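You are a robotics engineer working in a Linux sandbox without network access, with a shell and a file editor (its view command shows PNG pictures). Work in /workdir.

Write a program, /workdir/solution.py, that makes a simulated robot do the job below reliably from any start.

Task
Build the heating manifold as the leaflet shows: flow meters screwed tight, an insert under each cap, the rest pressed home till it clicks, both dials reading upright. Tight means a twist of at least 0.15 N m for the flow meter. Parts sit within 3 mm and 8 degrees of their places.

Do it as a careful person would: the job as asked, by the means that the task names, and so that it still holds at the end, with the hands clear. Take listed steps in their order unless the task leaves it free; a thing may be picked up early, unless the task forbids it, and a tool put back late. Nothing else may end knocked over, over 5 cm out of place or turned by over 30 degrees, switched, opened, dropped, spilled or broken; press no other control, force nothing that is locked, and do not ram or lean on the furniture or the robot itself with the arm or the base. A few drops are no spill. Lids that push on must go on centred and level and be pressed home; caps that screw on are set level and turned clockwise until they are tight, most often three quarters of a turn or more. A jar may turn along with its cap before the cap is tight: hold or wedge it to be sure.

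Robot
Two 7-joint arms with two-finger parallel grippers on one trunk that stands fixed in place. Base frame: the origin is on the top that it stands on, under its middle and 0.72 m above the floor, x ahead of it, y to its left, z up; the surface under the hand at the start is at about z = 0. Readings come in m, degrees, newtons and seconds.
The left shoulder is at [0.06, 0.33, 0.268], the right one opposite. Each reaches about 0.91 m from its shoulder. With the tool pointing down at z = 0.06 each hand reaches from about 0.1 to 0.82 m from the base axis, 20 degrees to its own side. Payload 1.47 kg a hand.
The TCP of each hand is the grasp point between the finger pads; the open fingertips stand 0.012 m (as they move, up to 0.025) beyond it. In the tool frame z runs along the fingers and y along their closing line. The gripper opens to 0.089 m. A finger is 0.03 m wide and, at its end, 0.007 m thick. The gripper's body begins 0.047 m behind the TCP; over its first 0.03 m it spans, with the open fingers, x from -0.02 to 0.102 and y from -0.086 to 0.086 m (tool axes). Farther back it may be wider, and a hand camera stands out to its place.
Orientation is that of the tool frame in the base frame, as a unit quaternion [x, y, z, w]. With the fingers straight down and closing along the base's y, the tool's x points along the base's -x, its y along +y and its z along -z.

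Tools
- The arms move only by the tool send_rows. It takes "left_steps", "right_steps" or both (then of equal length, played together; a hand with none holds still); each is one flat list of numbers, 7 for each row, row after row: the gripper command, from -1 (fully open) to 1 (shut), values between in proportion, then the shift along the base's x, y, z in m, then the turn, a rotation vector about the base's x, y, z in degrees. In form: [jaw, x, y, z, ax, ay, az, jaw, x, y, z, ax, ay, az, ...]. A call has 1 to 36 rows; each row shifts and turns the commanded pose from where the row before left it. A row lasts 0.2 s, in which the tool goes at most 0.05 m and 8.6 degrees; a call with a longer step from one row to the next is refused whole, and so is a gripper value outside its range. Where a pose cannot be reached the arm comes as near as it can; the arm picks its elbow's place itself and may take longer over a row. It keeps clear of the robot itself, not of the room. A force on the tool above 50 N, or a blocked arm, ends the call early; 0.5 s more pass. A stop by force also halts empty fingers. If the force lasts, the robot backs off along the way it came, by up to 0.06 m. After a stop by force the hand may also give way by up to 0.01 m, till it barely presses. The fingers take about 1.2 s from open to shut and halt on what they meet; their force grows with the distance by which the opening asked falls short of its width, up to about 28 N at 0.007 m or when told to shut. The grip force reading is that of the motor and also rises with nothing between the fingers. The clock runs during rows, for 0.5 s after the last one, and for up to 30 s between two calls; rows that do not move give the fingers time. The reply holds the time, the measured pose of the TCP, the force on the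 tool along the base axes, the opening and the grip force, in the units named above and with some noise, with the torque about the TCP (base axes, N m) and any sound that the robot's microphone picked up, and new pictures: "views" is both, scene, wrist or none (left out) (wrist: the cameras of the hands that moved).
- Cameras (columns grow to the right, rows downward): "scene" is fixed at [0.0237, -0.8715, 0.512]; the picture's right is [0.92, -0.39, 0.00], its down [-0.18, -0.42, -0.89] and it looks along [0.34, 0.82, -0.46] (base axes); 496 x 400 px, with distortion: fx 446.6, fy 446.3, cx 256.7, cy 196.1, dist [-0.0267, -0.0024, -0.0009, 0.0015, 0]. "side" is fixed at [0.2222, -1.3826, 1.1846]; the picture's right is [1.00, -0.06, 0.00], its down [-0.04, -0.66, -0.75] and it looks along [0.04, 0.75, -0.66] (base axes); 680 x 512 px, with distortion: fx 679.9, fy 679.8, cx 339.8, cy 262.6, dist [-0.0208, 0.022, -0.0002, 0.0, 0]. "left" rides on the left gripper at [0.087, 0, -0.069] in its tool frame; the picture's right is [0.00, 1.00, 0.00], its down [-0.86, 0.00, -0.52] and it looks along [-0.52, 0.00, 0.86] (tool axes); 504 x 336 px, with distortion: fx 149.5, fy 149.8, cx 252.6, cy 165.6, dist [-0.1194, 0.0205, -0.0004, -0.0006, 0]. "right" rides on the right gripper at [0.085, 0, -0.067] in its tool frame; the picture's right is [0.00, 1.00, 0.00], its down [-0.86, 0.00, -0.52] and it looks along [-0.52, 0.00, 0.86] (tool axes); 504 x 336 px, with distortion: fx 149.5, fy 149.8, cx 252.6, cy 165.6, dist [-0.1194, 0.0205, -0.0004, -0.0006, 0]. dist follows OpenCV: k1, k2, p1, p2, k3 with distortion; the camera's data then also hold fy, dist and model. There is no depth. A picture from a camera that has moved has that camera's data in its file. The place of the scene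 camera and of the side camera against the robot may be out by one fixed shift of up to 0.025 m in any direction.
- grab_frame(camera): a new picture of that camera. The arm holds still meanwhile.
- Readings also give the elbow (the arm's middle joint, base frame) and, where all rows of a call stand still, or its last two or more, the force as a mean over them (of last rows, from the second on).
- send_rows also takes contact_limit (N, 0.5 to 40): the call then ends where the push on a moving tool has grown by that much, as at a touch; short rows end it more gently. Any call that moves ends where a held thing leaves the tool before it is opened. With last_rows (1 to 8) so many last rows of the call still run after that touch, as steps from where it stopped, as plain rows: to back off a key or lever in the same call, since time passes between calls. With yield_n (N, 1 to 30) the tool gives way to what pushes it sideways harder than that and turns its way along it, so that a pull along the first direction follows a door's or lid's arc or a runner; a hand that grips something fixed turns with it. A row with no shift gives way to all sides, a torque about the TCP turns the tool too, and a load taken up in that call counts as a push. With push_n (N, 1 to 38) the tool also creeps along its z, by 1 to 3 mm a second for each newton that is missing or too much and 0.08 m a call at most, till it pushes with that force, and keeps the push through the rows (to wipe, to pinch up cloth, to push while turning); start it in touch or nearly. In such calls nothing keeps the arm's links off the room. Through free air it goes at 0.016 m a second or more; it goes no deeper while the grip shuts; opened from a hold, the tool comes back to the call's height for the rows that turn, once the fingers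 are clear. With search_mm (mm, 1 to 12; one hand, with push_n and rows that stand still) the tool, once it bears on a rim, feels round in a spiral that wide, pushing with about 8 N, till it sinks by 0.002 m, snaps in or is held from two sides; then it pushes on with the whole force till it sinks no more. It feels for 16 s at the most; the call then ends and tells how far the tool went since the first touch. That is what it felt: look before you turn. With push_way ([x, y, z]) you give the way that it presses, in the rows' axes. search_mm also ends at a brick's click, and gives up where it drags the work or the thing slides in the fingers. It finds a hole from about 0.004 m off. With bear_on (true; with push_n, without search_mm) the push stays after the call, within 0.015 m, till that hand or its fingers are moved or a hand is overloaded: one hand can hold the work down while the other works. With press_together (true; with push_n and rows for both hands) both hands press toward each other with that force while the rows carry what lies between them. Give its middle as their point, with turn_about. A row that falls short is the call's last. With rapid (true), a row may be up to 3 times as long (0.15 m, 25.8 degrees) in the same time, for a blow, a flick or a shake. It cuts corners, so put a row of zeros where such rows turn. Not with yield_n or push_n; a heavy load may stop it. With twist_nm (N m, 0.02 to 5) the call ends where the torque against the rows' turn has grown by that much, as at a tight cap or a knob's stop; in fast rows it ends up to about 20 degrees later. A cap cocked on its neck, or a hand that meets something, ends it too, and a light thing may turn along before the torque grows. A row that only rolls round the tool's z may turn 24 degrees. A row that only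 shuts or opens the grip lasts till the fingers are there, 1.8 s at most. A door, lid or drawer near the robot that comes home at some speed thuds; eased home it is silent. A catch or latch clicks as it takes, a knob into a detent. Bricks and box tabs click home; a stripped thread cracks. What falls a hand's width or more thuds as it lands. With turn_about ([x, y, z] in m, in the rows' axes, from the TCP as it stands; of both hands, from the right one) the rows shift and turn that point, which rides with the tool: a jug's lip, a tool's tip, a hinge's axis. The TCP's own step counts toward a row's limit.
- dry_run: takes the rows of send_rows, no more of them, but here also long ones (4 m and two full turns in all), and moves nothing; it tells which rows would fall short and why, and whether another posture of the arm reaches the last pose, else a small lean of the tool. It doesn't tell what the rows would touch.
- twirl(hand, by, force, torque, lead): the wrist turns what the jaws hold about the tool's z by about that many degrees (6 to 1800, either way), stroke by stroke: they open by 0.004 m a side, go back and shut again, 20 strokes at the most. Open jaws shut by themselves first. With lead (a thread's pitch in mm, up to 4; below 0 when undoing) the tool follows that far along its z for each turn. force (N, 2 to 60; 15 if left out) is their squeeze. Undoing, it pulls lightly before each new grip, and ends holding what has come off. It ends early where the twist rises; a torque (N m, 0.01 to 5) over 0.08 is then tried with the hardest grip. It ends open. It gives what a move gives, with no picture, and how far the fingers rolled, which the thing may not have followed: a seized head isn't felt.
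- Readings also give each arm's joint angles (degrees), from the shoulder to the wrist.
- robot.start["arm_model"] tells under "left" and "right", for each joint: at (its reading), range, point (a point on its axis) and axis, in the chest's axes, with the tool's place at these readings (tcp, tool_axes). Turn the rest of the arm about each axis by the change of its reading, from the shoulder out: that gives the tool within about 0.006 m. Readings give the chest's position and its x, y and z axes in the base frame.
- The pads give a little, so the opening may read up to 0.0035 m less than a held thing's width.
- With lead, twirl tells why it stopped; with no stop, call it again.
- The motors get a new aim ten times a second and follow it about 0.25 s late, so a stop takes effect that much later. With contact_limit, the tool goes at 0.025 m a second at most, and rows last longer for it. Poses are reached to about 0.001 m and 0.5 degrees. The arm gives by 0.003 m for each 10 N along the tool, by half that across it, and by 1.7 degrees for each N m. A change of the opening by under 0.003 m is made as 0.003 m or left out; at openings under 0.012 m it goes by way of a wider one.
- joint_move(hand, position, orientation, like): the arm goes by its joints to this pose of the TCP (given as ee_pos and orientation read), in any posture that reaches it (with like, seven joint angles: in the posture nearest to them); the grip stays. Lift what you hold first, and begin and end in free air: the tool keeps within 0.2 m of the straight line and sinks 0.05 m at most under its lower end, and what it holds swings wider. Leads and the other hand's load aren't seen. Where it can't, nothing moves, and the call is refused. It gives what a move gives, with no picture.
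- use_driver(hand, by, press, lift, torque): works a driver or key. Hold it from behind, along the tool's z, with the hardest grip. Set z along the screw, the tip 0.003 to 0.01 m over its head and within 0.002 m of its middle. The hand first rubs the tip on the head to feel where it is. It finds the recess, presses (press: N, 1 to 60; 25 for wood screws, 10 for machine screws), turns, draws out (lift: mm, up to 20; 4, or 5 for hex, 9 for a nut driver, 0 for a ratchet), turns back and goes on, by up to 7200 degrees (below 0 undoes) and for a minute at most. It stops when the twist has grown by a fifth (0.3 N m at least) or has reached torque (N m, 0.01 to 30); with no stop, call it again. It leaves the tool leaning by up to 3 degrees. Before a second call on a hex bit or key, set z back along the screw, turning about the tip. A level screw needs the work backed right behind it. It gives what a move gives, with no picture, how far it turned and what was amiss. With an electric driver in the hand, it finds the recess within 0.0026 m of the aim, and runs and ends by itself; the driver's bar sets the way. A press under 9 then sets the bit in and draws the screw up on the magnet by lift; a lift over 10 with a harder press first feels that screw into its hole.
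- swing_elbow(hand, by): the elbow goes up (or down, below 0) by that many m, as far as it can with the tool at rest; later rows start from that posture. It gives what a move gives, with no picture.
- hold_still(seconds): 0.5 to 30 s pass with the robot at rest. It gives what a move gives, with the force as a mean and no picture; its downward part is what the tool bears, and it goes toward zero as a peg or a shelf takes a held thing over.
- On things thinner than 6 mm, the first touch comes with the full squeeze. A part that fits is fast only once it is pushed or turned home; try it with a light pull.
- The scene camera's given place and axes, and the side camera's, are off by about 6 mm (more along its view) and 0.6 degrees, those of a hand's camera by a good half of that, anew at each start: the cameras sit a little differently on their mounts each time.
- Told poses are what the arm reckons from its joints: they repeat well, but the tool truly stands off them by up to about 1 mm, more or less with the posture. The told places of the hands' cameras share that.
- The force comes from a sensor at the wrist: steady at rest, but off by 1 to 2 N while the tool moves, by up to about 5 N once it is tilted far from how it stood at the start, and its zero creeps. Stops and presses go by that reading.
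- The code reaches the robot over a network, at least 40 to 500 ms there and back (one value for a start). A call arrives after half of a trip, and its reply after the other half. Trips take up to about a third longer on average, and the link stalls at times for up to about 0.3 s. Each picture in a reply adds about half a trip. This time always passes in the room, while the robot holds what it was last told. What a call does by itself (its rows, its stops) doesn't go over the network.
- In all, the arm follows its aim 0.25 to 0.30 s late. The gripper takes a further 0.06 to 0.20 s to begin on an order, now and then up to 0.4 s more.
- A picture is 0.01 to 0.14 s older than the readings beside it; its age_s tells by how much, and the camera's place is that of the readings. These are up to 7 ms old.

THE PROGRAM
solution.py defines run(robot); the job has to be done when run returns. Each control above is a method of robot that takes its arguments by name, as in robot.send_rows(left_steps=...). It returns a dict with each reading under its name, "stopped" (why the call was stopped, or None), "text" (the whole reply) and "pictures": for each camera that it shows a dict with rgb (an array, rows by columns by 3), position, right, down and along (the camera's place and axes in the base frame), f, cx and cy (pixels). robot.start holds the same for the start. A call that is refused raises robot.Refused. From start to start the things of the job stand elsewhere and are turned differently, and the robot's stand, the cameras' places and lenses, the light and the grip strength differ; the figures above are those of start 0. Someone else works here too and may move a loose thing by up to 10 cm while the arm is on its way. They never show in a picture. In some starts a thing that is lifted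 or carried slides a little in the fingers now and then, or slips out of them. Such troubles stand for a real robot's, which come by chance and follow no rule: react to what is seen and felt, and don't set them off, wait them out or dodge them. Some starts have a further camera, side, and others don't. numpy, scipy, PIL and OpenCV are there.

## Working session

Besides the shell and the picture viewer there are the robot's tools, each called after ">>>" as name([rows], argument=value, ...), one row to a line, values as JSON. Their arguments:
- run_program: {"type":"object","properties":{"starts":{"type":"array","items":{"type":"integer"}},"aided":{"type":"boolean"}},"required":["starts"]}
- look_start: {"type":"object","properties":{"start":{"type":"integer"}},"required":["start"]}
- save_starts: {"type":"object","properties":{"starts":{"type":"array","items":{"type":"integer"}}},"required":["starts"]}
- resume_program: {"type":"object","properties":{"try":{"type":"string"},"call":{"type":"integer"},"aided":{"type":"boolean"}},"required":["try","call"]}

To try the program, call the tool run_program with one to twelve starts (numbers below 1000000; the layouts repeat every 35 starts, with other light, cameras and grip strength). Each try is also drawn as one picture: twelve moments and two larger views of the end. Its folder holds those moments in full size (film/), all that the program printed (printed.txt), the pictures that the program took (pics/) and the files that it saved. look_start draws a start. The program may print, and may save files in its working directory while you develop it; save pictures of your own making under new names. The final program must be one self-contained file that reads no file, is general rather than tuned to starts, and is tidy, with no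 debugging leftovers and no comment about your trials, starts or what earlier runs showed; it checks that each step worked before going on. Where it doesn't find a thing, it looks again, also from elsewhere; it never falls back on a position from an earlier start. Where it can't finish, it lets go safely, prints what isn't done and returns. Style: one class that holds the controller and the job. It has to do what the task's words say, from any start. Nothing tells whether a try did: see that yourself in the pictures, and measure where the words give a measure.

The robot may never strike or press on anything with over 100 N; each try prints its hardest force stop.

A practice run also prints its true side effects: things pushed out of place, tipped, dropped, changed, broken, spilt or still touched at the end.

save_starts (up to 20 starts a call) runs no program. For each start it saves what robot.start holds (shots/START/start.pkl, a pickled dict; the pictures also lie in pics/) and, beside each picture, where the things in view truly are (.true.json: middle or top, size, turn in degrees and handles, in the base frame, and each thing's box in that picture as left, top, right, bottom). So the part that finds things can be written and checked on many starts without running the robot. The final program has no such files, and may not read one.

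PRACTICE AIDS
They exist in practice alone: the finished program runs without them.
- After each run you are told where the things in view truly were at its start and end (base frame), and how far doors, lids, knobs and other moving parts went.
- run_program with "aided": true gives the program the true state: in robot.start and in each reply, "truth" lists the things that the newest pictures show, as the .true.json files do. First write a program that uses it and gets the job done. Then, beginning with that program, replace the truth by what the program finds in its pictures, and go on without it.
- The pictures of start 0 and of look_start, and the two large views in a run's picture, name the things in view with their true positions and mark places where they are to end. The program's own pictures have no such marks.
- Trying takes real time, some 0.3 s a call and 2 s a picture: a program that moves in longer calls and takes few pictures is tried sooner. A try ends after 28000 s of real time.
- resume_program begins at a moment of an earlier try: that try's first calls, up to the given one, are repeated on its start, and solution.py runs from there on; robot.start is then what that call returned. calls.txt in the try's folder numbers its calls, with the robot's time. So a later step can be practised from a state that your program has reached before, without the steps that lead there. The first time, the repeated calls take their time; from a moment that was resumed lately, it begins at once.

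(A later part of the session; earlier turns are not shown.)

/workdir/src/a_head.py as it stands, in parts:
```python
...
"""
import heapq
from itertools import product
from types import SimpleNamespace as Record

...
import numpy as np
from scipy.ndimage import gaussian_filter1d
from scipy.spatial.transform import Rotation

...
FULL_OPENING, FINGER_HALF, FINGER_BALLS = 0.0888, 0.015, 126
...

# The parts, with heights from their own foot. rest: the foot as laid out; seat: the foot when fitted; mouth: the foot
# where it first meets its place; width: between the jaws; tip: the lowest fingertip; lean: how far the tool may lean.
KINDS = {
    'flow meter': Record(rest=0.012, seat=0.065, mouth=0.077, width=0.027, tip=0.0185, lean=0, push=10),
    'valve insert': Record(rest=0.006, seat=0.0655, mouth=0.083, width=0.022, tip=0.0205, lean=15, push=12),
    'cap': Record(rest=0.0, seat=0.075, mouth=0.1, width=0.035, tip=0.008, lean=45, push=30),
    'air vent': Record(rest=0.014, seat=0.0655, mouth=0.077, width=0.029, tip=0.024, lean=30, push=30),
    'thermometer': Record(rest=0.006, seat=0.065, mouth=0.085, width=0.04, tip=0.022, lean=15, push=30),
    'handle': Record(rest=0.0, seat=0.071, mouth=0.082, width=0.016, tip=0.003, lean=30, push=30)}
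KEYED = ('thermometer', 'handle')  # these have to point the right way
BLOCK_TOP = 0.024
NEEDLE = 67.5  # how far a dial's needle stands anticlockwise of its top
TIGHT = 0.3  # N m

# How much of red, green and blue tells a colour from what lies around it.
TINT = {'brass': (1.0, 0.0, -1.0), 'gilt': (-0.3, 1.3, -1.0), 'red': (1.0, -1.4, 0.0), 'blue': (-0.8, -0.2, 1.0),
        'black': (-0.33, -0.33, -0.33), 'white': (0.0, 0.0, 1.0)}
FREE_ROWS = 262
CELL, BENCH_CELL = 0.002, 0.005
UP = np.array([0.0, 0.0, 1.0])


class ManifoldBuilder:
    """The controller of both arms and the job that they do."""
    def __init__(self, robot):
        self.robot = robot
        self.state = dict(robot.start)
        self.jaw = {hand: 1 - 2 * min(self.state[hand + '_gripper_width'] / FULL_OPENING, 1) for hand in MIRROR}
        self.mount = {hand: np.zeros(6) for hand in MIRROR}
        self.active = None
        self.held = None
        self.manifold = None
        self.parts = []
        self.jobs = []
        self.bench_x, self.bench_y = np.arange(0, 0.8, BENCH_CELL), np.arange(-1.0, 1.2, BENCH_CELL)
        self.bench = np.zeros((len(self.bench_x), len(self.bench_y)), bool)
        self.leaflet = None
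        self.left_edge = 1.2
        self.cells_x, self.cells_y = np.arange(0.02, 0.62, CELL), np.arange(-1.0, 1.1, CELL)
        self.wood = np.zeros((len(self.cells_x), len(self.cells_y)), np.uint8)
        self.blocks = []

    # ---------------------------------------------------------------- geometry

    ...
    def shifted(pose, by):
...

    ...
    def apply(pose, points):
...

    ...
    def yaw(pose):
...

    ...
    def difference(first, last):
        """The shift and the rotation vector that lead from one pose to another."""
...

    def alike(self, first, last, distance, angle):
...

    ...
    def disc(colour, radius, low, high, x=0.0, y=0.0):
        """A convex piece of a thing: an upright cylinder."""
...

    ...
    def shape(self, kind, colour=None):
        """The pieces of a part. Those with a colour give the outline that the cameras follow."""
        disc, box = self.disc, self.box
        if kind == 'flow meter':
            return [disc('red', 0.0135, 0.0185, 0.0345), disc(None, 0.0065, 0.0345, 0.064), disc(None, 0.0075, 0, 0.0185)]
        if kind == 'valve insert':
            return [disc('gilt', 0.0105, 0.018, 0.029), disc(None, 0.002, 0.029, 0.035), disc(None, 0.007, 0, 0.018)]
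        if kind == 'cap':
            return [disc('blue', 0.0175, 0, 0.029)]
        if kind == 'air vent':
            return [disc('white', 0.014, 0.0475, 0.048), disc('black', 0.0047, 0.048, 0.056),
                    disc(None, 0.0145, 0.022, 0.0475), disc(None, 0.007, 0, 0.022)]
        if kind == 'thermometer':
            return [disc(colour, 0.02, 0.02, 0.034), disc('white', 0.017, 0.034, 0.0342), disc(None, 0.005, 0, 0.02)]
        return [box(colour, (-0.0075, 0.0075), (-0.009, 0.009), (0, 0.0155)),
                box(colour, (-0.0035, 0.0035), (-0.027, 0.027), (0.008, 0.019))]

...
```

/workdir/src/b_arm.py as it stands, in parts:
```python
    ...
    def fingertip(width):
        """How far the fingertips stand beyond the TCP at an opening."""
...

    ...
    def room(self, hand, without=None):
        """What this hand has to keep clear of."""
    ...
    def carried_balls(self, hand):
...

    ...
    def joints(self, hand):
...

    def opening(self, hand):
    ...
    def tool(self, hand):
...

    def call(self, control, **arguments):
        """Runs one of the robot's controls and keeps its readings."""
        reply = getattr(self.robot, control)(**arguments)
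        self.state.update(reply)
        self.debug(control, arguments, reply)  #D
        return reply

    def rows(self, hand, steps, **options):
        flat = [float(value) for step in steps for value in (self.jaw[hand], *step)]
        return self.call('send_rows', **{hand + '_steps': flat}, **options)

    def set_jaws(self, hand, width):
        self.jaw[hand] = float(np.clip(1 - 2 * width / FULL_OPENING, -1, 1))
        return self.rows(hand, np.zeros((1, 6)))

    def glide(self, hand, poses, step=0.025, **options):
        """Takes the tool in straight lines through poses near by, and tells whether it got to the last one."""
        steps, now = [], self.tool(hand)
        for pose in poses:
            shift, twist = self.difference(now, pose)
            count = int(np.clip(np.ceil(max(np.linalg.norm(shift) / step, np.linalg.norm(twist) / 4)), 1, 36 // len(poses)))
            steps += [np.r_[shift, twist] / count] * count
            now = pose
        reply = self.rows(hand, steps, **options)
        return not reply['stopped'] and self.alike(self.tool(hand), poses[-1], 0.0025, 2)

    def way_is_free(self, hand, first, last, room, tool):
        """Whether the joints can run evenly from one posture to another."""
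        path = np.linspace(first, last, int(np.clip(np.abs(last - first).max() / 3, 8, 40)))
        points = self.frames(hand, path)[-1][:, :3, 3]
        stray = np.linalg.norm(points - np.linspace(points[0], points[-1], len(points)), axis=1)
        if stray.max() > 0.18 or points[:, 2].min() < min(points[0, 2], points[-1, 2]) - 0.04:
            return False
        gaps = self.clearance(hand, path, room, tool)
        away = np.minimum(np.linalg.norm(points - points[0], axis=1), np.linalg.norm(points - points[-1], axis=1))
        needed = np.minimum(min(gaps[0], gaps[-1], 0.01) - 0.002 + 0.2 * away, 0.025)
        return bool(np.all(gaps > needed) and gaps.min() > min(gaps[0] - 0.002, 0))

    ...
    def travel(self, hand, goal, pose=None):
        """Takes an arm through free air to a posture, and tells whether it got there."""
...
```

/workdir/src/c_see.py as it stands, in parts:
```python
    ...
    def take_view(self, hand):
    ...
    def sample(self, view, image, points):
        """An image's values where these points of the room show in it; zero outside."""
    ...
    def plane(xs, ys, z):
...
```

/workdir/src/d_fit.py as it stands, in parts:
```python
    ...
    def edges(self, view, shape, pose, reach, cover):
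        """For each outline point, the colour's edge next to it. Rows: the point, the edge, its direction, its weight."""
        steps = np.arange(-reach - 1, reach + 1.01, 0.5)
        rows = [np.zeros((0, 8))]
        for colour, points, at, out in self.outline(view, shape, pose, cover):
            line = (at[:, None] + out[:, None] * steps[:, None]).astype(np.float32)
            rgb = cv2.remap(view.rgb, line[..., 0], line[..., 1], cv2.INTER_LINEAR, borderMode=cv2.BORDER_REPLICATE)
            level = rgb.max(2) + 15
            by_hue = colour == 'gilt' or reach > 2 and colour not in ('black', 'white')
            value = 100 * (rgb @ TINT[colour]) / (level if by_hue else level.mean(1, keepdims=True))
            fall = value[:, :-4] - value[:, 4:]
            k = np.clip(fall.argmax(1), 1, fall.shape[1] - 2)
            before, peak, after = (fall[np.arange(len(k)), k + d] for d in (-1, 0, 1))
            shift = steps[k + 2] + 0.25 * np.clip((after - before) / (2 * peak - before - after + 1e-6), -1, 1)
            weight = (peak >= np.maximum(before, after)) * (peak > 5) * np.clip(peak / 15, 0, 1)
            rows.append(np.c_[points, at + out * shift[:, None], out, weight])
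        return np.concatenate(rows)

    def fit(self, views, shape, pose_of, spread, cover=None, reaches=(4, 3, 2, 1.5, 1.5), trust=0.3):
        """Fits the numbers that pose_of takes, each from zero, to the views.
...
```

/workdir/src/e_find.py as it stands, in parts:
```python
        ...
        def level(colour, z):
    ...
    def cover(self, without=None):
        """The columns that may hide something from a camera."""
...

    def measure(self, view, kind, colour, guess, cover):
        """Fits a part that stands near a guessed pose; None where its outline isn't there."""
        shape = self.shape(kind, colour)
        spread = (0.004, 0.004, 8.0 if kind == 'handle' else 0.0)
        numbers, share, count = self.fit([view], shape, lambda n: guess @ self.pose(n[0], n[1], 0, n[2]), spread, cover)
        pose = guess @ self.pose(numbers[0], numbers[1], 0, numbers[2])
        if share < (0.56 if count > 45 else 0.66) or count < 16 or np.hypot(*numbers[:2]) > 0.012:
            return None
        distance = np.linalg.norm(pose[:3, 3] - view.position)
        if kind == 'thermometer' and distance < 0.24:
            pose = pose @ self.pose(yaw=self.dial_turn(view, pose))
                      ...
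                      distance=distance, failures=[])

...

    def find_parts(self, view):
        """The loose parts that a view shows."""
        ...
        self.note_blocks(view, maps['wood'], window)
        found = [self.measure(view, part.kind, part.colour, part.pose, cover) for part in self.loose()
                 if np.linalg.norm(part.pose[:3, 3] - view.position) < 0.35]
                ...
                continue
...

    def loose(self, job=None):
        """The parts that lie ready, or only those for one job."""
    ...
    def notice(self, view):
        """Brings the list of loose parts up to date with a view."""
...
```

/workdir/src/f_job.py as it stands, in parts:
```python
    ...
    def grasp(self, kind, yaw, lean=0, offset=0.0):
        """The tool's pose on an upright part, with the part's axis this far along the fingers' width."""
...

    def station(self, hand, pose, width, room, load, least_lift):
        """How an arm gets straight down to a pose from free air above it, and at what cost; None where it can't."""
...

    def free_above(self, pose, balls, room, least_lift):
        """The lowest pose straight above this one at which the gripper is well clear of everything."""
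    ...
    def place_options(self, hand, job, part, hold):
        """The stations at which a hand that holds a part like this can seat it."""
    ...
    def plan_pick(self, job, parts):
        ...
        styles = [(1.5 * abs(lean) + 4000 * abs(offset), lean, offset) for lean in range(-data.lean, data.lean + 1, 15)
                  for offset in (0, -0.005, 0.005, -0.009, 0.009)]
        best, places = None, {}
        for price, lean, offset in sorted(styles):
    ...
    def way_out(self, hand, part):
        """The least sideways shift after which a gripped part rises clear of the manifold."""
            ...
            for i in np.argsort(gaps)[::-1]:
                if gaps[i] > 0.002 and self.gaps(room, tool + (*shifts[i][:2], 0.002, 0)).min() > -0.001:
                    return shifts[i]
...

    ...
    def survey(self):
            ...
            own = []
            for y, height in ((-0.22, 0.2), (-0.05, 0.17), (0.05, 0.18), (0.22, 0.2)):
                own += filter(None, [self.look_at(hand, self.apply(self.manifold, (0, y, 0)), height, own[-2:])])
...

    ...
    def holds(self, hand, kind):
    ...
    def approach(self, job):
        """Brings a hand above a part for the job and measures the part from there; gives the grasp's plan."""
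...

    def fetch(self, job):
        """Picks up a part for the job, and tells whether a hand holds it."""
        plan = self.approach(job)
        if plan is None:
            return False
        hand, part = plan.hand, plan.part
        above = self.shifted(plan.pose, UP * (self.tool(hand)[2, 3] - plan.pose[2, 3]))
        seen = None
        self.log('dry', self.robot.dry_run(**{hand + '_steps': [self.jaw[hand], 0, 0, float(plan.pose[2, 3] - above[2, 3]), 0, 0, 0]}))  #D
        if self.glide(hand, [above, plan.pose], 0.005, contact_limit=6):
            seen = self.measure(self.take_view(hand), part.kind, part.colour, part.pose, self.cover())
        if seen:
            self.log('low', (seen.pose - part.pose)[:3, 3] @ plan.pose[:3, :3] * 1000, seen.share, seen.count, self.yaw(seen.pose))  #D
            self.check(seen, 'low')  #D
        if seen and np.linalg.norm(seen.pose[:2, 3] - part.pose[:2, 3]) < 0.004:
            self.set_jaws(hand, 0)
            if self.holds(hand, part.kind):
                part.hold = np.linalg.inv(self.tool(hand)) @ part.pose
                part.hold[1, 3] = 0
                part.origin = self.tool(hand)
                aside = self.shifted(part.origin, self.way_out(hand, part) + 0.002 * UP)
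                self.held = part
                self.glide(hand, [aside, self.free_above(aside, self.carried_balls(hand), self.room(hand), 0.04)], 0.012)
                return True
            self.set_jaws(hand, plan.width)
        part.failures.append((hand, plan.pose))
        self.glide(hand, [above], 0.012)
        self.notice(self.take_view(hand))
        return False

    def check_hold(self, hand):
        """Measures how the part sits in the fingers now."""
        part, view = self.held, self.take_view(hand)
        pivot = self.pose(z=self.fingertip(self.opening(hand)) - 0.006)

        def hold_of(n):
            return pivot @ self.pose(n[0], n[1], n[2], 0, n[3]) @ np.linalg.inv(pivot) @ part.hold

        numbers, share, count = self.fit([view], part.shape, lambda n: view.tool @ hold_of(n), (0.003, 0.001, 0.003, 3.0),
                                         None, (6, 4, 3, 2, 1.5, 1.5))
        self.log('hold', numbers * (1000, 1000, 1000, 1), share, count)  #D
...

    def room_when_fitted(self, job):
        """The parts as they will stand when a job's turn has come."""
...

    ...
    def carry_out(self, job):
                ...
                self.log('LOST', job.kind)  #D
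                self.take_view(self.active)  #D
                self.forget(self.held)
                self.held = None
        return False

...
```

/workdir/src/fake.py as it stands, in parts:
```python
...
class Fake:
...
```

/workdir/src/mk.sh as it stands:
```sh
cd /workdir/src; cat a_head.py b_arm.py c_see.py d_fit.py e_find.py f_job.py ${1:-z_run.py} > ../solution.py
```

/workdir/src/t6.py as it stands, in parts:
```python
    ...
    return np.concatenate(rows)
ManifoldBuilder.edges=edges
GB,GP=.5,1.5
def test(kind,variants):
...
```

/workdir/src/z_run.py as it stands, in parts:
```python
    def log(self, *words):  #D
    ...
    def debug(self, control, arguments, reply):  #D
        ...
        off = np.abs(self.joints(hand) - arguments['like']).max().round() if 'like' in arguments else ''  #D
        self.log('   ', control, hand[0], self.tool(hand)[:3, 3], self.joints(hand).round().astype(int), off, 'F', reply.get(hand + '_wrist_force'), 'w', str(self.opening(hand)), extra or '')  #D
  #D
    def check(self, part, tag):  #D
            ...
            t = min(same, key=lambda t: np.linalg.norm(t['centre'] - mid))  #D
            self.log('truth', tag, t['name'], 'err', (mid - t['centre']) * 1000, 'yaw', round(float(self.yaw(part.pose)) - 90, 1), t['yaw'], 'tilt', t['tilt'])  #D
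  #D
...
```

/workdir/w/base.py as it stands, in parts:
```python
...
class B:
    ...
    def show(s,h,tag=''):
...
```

```bash
cd /workdir/src; python3 - <<'E'
import re
def sub(f,a,b,n=1):
    s=open(f).read();assert s.count(a)>=1,(f,a);open(f,'w').write(s.replace(a,b) if n==0 else s.replace(a,b,n))
def between(f,a,b,new):
    s=open(f).read();i=s.index(a);j=s.index(b,i) if b else len(s);open(f,'w').write(s[:i]+new+s[j:])
open('ed.py','w').write('''def sub(f,a,b,n=1):
    s=open(f).read();assert s.count(a)>=1,(f,a);open(f,'w').write(s.replace(a,b) if n==0 else s.replace(a,b,n))
def between(f,a,b,new):
    s=open(f).read();i=s.index(a);j=s.index(b,i) if b else len(s);open(f,'w').write(s[:i]+new+s[j:])
''')
sub('a_head.py',"from scipy.ndimage import gaussian_filter1d\n","")
between('a_head.py',"# The parts, with heights","FREE_ROWS",'''# The parts, with heights from their own foot. rest: the foot as laid out; seat: the foot when fitted; mouth: the foot
# where it first meets its place; catch: how far above its seat it stops under a light push; width: between the jaws;
# tip and top: the band that the fingers take; lean: how far the tool may lean.
KINDS = {
    'flow meter': Record(rest=0.012, seat=0.065, mouth=0.077, catch=0.0047, width=0.027, tip=0.0185, top=0.0345, lean=0),
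    'valve insert': Record(rest=0.006, seat=0.0655, mouth=0.083, catch=0.0, width=0.022, tip=0.0205, top=0.029, lean=15),
    'cap': Record(rest=0.0, seat=0.075, mouth=0.1, catch=0.001, width=0.035, tip=0.008, top=0.029, lean=45),
    'air vent': Record(rest=0.014, seat=0.0655, mouth=0.077, catch=0.001, width=0.029, tip=0.024, top=0.047, lean=30),
    'thermometer': Record(rest=0.006, seat=0.065, mouth=0.085, catch=0.001, width=0.04, tip=0.022, top=0.034, lean=15),
    'handle': Record(rest=0.0, seat=0.071, mouth=0.082, catch=0.001, width=0.016, tip=0.003, top=0.0155, lean=30)}
KEYED = ('thermometer', 'handle')  # these have to point the right way
CLICKING = ('cap', 'air vent', 'thermometer', 'handle')
BLOCK_TOP = 0.024
DIAL_MARKS = np.array([  # the hub, the figures and the needle: angle from the dial's top, radius, darkness
    (0, 0, 1.0), (0, 0.009, 1.0), (-67.5, 0.009, 1.0), (-135, 0.009, 1.0), (135, 0.009, 0.7), (180, 0.011, 1.2),
    (67.5, 0.003, 0.5), (67.5, 0.006, 0.6), (67.5, 0.009, 1.2), (67.5, 0.012, 0.5)])
TIGHT = 0.3  # N m
THREAD_PITCH, THREAD_TURN = 1.5, 1080  # mm a turn, and the turn from the thread's start to its end

# How much of red, green and blue tells a colour from what lies around it.
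TINT = {'brass': (1.0, 0.0, -1.0), 'gilt': (-0.3, 1.3, -1.0), 'gold': (-0.3, 1.3, -1.0), 'red': (1.0, -1.4, 0.0),
        'blue': (-0.8, -0.2, 1.0), 'black': (-0.33, -0.33, -0.33), 'white': (0.0, 0.0, 1.0), 'grey': (0.0, 0.0, 0.5)}
''')
sub('a_head.py',"return [disc('gilt', 0.0105, 0.018, 0.029), disc(None, 0.002, 0.029, 0.035), disc(None, 0.007, 0, 0.018)]",
"return [disc('gold', 0.0105, 0.0288, 0.029), disc('gilt', 0.0105, 0.018, 0.0288),\n                    disc(None, 0.002, 0.029, 0.035), disc(None, 0.007, 0, 0.018)]")
sub('a_head.py',"disc('white', 0.014, 0.0475, 0.048), disc('black', 0.0047, 0.048, 0.056)","disc('grey', 0.014, 0.047, 0.0475), disc('black', 0.0047, 0.048, 0.056)")
sub('a_head.py',"disc(None, 0.0145, 0.022, 0.0475)","disc(None, 0.0145, 0.022, 0.047)")
sub('a_head.py',"        self.blocks = []\n","        self.blocks = []\n        self.clicked = False\n")
sub('d_fit.py','''            by_hue = colour == 'gilt' or reach > 2 and colour not in ('black', 'white')
            value = 100 * (rgb @ TINT[colour]) / (level if by_hue else level.mean(1, keepdims=True))
''','''            by_hue = colour == 'gilt' or reach > 2 and colour in ('brass', 'red', 'blue')
            value = rgb @ TINT[colour] - 1.5 * (colour == 'grey') * np.ptp(rgb, axis=2)
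            value *= 100 / (level if by_hue else level.mean(1, keepdims=True))
''')
between('e_find.py',"    def measure(","    def find_parts",'''    def measure(self, view, kind, colour, guess, cover, expected=False):
        """Fits a part that stands near a guessed pose; None where its outline isn't there."""
        shape = self.shape(kind, colour)
        spread = (0.004, 0.004, 8.0 if kind == 'handle' else 0.0)
        numbers, share, count = self.fit([view], shape, lambda n: guess @ self.pose(n[0], n[1], 0, n[2]), spread, cover)
        pose = guess @ self.pose(numbers[0], numbers[1], 0, numbers[2])
        if share < (0.56 if count > 45 else 0.66) - 0.13 * expected or count < 16 or np.hypot(*numbers[:2]) > 0.012:
            return None
        distance = np.linalg.norm(pose[:3, 3] - view.position)
        if kind == 'thermometer' and distance < 0.24:
            pose = pose @ self.pose(yaw=self.dial_turn(view, pose))
        return Record(kind=kind, colour=colour, shape=shape, pose=pose, fitted=False, share=share, count=count, view=view,
                      distance=distance, failures=[])

    def dial_turn(self, view, pose):
        """How far a dial's face is turned from the given pose, by the marks on it; zero where they don't show."""
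        cell, half = 0.0005, 40
        around = np.arange(-half, half + 1) * cell
        grey = self.sample(view, view.rgb.mean(2), self.apply(pose, self.plane(around, around, 0.034)))
        face = (np.hypot(around, around[:, None]) < 0.0145).astype(np.float32)
        paper = cv2.GaussianBlur(grey * face, (0, 0), 5) / (cv2.GaussianBlur(face, (0, 0), 5) + 1e-6)
        ink = cv2.GaussianBlur(face * (1 - grey / (paper + 1)), (0, 0), 1.5)
        angle, radius, darkness = DIAL_MARKS.T
        turns = np.arange(-180.0, 180.0)
        marks = (self.turn(2, turns[:, None] + angle)[..., :2, 0] * radius[:, None] / cell + half).astype(np.float32)
        score = np.max([cv2.remap(ink, marks[..., 1] + j, marks[..., 0] + i, cv2.INTER_LINEAR) @ darkness
                        for i, j in product(range(-4, 5), repeat=2)], axis=0)
        best = turns[score.argmax()]
        rival = score[np.abs((turns - best + 180) % 360 - 180) > 25].max()
        self.log('marks', best, score.max(), rival / score.max())  #D
        return best if score.max() > 0.3 and rival < 0.92 * score.max() else 0.0

''')
sub('e_find.py',"part.colour, part.pose, cover) for part in self.loose()","part.colour, part.pose, cover, True) for part in self.loose()")
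between('b_arm.py',"    def call(","    def way_is_free",'''    def call(self, control, **arguments):
        """Runs one of the robot's controls and keeps its readings."""
        reply = getattr(self.robot, control)(**arguments)
        self.state.update(reply)
        self.clicked |= any(sound in str(reply.get('heard')) for sound in ('snap', 'click'))
        self.debug(control, arguments, reply)  #D
        return reply

    def rows(self, hand, steps, **options):
        flat = [float(value) for step in steps for value in (self.jaw[hand], *step)]
        return self.call('send_rows', **{hand + '_steps': flat}, **options)

    def set_jaws(self, hand, width):
        jaw = float(np.clip(1 - 2 * width / FULL_OPENING, -1, 1))
        if jaw != self.jaw[hand]:
            self.jaw[hand] = jaw
            self.rows(hand, np.zeros((1, 6)))

    def glide(self, hand, poses, step=0.025, exact=False, **options):
        """Takes the tool in straight lines through poses near by, and tells whether it got to the last one."""
        steps, now = [], self.tool(hand)
        for pose in poses:
            shift, twist = self.difference(now, pose)
            count = int(np.ceil(max(np.linalg.norm(shift) / step, np.linalg.norm(twist) / 4, 1)))
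            steps += [np.r_[shift, twist] / count] * count
            now = pose
        for first in range(0, len(steps), 36):
            if self.rows(hand, steps[first:first + 36], **options)['stopped']:
                return False
        if exact and not self.alike(self.tool(hand), now, 0.0008, 0.8):
            return self.glide(hand, [now], step, **options)
        return self.alike(self.tool(hand), now, 0.003, 2)

''')
sub('f_job.py','''                  for offset in (0, -0.005, 0.005, -0.009, 0.009)]
''','''                  for offset in (0, -0.005, 0.005, -0.009, 0.009) if self.overlap(job.kind, lean, offset) > 0.0042]
''')
sub('f_job.py',"    def station(",'''    def overlap(self, kind, lean, offset):
        """How far the fingers reach down over a part, at its axis."""
        edge = self.apply(self.grasp(kind, 0, lean, offset), (offset, 0, self.fingertip(KINDS[kind].width)))
        return KINDS[kind].top - edge[2]

    def station(''')
sub('f_job.py',"gaps[i] > 0.002 and","gaps[i] > 0.001 and")
sub('f_job.py',"(-0.05, 0.17), (0.05, 0.18)","(-0.05, 0.135), (0.05, 0.15)")
between('f_job.py',"    def fetch(","    def room_when_fitted",'''    def fetch(self, job):
        """Picks up a part for the job, and tells whether a hand holds it."""
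        plan = self.approach(job)
        if plan is None:
            return False
        hand, part = plan.hand, plan.part
        above = self.shifted(plan.pose, UP * (self.tool(hand)[2, 3] - plan.pose[2, 3]))
        seen = None
        if self.glide(hand, [above, plan.pose], 0.005, True, contact_limit=6):
            seen = self.measure(self.take_view(hand), part.kind, part.colour, part.pose, self.cover(), True)
        if seen:
            self.log('low', (seen.pose - part.pose)[:3, 3] @ plan.pose[:3, :3] * 1000, seen.share, seen.count, self.yaw(seen.pose))  #D
            self.check(seen, 'low')  #D
        if seen and np.linalg.norm(seen.pose[:2, 3] - part.pose[:2, 3]) < 0.004:
            part.pose = seen.pose
            self.set_jaws(hand, 0)
            if self.holds(hand, part.kind):
                self.lift(hand, part)
                return True
            self.set_jaws(hand, plan.width)
        self.log('MISSED')  #D
        part.failures.append((hand, plan.pose))
        self.glide(hand, [above], 0.012)
        self.notice(self.take_view(hand))
        return False

    def lift(self, hand, part):
        """Raises a gripped part into free air."""
        part.hold = np.linalg.inv(self.tool(hand)) @ part.pose
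        part.hold[1, 3] = 0
        aside = self.shifted(self.tool(hand), self.way_out(hand, part) + 0.002 * UP)
        self.held = part
        self.glide(hand, [aside, self.free_above(aside, self.carried_balls(hand), self.room(hand), 0.04)], 0.012)

    def check_hold(self, hand):
        """Measures how far the part has slid down between the fingers, and how a dial has turned."""
        part, view = self.held, self.take_view(hand)
        start = view.tool @ part.hold

        def pose_of(numbers):
            return self.shifted(start, numbers[0] * view.tool[:3, 1] + numbers[1] * UP)

        numbers, share, count = self.fit([view], part.shape, pose_of, (0.001, 0.004), None, (6, 4, 3, 2, 1.5, 1.5))
        self.log('hold', numbers * 1000, share, count)  #D
        self.check(Record(kind=part.kind, pose=view.tool @ part.hold), 'held')  #D
        turn = self.dial_turn(view, pose_of(numbers)) if part.kind == 'thermometer' else 0
        slide = min(numbers[1], 0) if share > 0.55 else 0
        part.hold = np.linalg.inv(view.tool) @ self.shifted(start, slide * UP) @ self.pose(yaw=turn)

    def press(self, hand, job, home):
        """Feeds the held part into its place and presses it home; tells whether it sits."""
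        data = KINDS[job.kind]

        def short():
            return self.tool(hand)[2, 3] - home[2, 3] - data.catch

        self.clicked = False
        self.glide(hand, [self.shifted(home, UP * (data.catch - 0.001))], 0.002, contact_limit=4)
        if short() > 0.0025:
            self.rows(hand, np.zeros((2, 6)), push_n=10, search_mm=4, push_way=[0, 0, -1])
        if short() > min(0.5 * (job.travel - data.catch), 0.005):
            return False
        for force in (16, 24, 34) if job.kind in CLICKING else (10,):
            if not self.clicked:
                self.rows(hand, np.zeros((3, 6)), push_n=force, push_way=[0, 0, -1])
        self.log('pressed', (self.tool(hand) - home)[:3, 3] * 1000, self.clicked)  #D
        return self.clicked or job.kind not in CLICKING

    def install(self, job):
        """Carries the held part to its place and seats it; tells whether it sits."""
        hand, part = self.active, self.held
        options = self.place_options(hand, job, part, part.hold)
        if not options or not self.holds(hand, part.kind):
            return False
        plan = min(options, key=lambda place: place.cost + 0.05 * np.linalg.norm(place.joints - self.joints(hand)))
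        self.log('place', job.kind, job.seat[:3, 3], round(plan.cost), plan.joints)  #D
        if not self.travel(hand, plan.joints, plan.hover):
            job.failures.append((hand, plan.pose))
            return False
        self.check_hold(hand)
        seat = job.seat
        if job.kind not in KEYED:
            seat = self.pose(*seat[:3, 3], self.yaw(self.tool(hand) @ part.hold))
        home = seat @ np.linalg.inv(part.hold)
        if not self.holds(hand, part.kind) or not self.alike(home, plan.pose, 0.02, 15):
            return False
        mouth = self.shifted(home, UP * (job.travel + 0.005))
        self.glide(hand, [self.shifted(mouth, 0.01 * UP), mouth], 0.005, True, contact_limit=6)
        if not job.fitting:
            self.glide(hand, [self.shifted(home, -0.002 * UP)], 0.002, contact_limit=4)
            self.set_jaws(hand, plan.width)
            self.held, part.pose = None, seat
            self.glide(hand, [plan.hover, self.shifted(plan.hover, 0.03 * UP)])
            return True
        if not self.press(hand, job, home):
            self.log('NOT SEATED', (self.tool(hand) - home)[:3, 3] * 1000)  #D
            self.take_view(hand)  #D
            self.check(Record(kind=part.kind, pose=self.tool(hand) @ part.hold), 'stuck')  #D
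            job.failures.append((hand, plan.pose))
            self.glide(hand, [plan.hover], 0.012)
            return False
        self.set_jaws(hand, plan.width)
        self.held, part.fitted, part.pose = None, True, seat
        if job.kind == 'flow meter':
            self.tighten(hand, part)
        self.glide(hand, [self.free_above(self.tool(hand), self.carried_balls(hand), self.room(hand), 0.055)])
        seen = self.measure(self.take_view(hand), part.kind, part.colour, seat, self.cover(part), True)
        self.log('fitted', seen and ((seen.pose - seat)[:3, 3] * 1000, round(seen.share, 2), seen.count, round(self.yaw(seen.pose), 1)))  #D
        self.check(part, 'fitted')  #D
        return True

    def tighten(self, hand, part):
        """Screws in the flow meter between the open fingers, and tells whether it came tight."""
        stand = self.pose(*part.pose[:3, 3] + KINDS[part.kind].catch * UP)
        self.glide(hand, [stand @ self.grasp(part.kind, self.yaw(self.tool(hand)))], 0.005, True)
        turned, tight = 0, False
        for _ in range(4):
            reply = self.call('twirl', hand=hand, by=1800, torque=TIGHT, lead=THREAD_PITCH)
            self.jaw[hand] = 1 - 2 * self.opening(hand) / FULL_OPENING
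            turned += reply.get('fingers rolled', 0)
            tight = 'twist' in str(reply['stopped']) and turned > 0.8 * THREAD_TURN
            if tight or turned > 1.8 * THREAD_TURN:
                break
        self.log('TIGHT' if tight else 'NOT TIGHT', turned)  #D
        return tight

''')
sub('f_job.py',"                self.take_view(self.active)  #D\n","                self.take_view(self.active)  #D\n                self.log('TRUTH', [(t['name'], t['centre'], t['tilt']) for t in self.truth or [] if job.kind in t['name']])  #D\n")
sub('z_run.py',"        self.log('   ', control,","        extra = {k[-22:]: re.sub(r'stopped in row \\d+ \\(\\w+ hand\\): |; the commanded pose is now the measured one', '', v) if isinstance(v, str) else v for k, v in extra.items() if not k.startswith('stopped in')}  #D\n        control += str(arguments.get('push_n', '')) + 's' * ('search_mm' in arguments)  #D\n        self.log('   ', control,")
sub('a_head.py',"import heapq\n","import heapq\nimport re  #D\n")
sub('z_run.py',"'err', (mid - t['centre']) * 1000,","'err', ((mid - t['centre']) * 1000).round(1),")
E
sh mk.sh; cd ..; python3 - <<'E'
import sys;sys.path.insert(0,'src')
from dev import *
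b=ManifoldBuilder(Fake(0))
for k,d in KINDS.items():
    print(k,[(l,o) for l in range(-d.lean,d.lean+1,15) for o in (0, -0.005, 0.005, -0.009, 0.009) if b.overlap(k,l,o)<=0.0042])
E
cd src; sed -i 's/^ManifoldBuilder.edges=edges//' t6.py; python3 -c "
from t6 import *
test('valve insert',{'now':b.shape('valve insert')});test('air vent',{'now':b.shape('air vent')})"
```

```text
flow meter []
valve insert [(-15, -0.005), (-15, -0.009), (15, 0.005), (15, 0.009)]
cap [(-45, -0.009), (45, 0.009)]
air vent []
thermometer []
handle [(-30, -0.005), (-30, -0.009), (30, 0.005), (30, 0.009)]
now 0 19 share pct [0.6  0.62 0.79] count [56.4 73. ] radial bias -0.04 sd 0.83 err [0.8 2.  2.1]
now 0.135 166 share pct [0.51 0.57 0.77] count [39.  45.5] radial bias -0.03 sd 1.68 err [1.5 3.9 6.4]
now 0.2 109 share pct [0.41 0.5  0.69] count [23.8 33. ] radial bias 0.2 sd 1.55 err [1.4 4.4 6.3]
now 0 2 share pct [0.81 0.82 0.87] count [100.4 102. ] radial bias 0.13 sd 0.4 err [1.6 1.9 1.9]
now 0.135 32 share pct [0.6  0.63 0.86] count [54.1 64.5] radial bias -0.36 sd 1.26 err [1.4 2.6 3.6]
now 0.2 20 share pct [0.56 0.75 0.96] count [32.9 43.5] radial bias -0.35 sd 0.77 err [1.  1.8 2.5]
```

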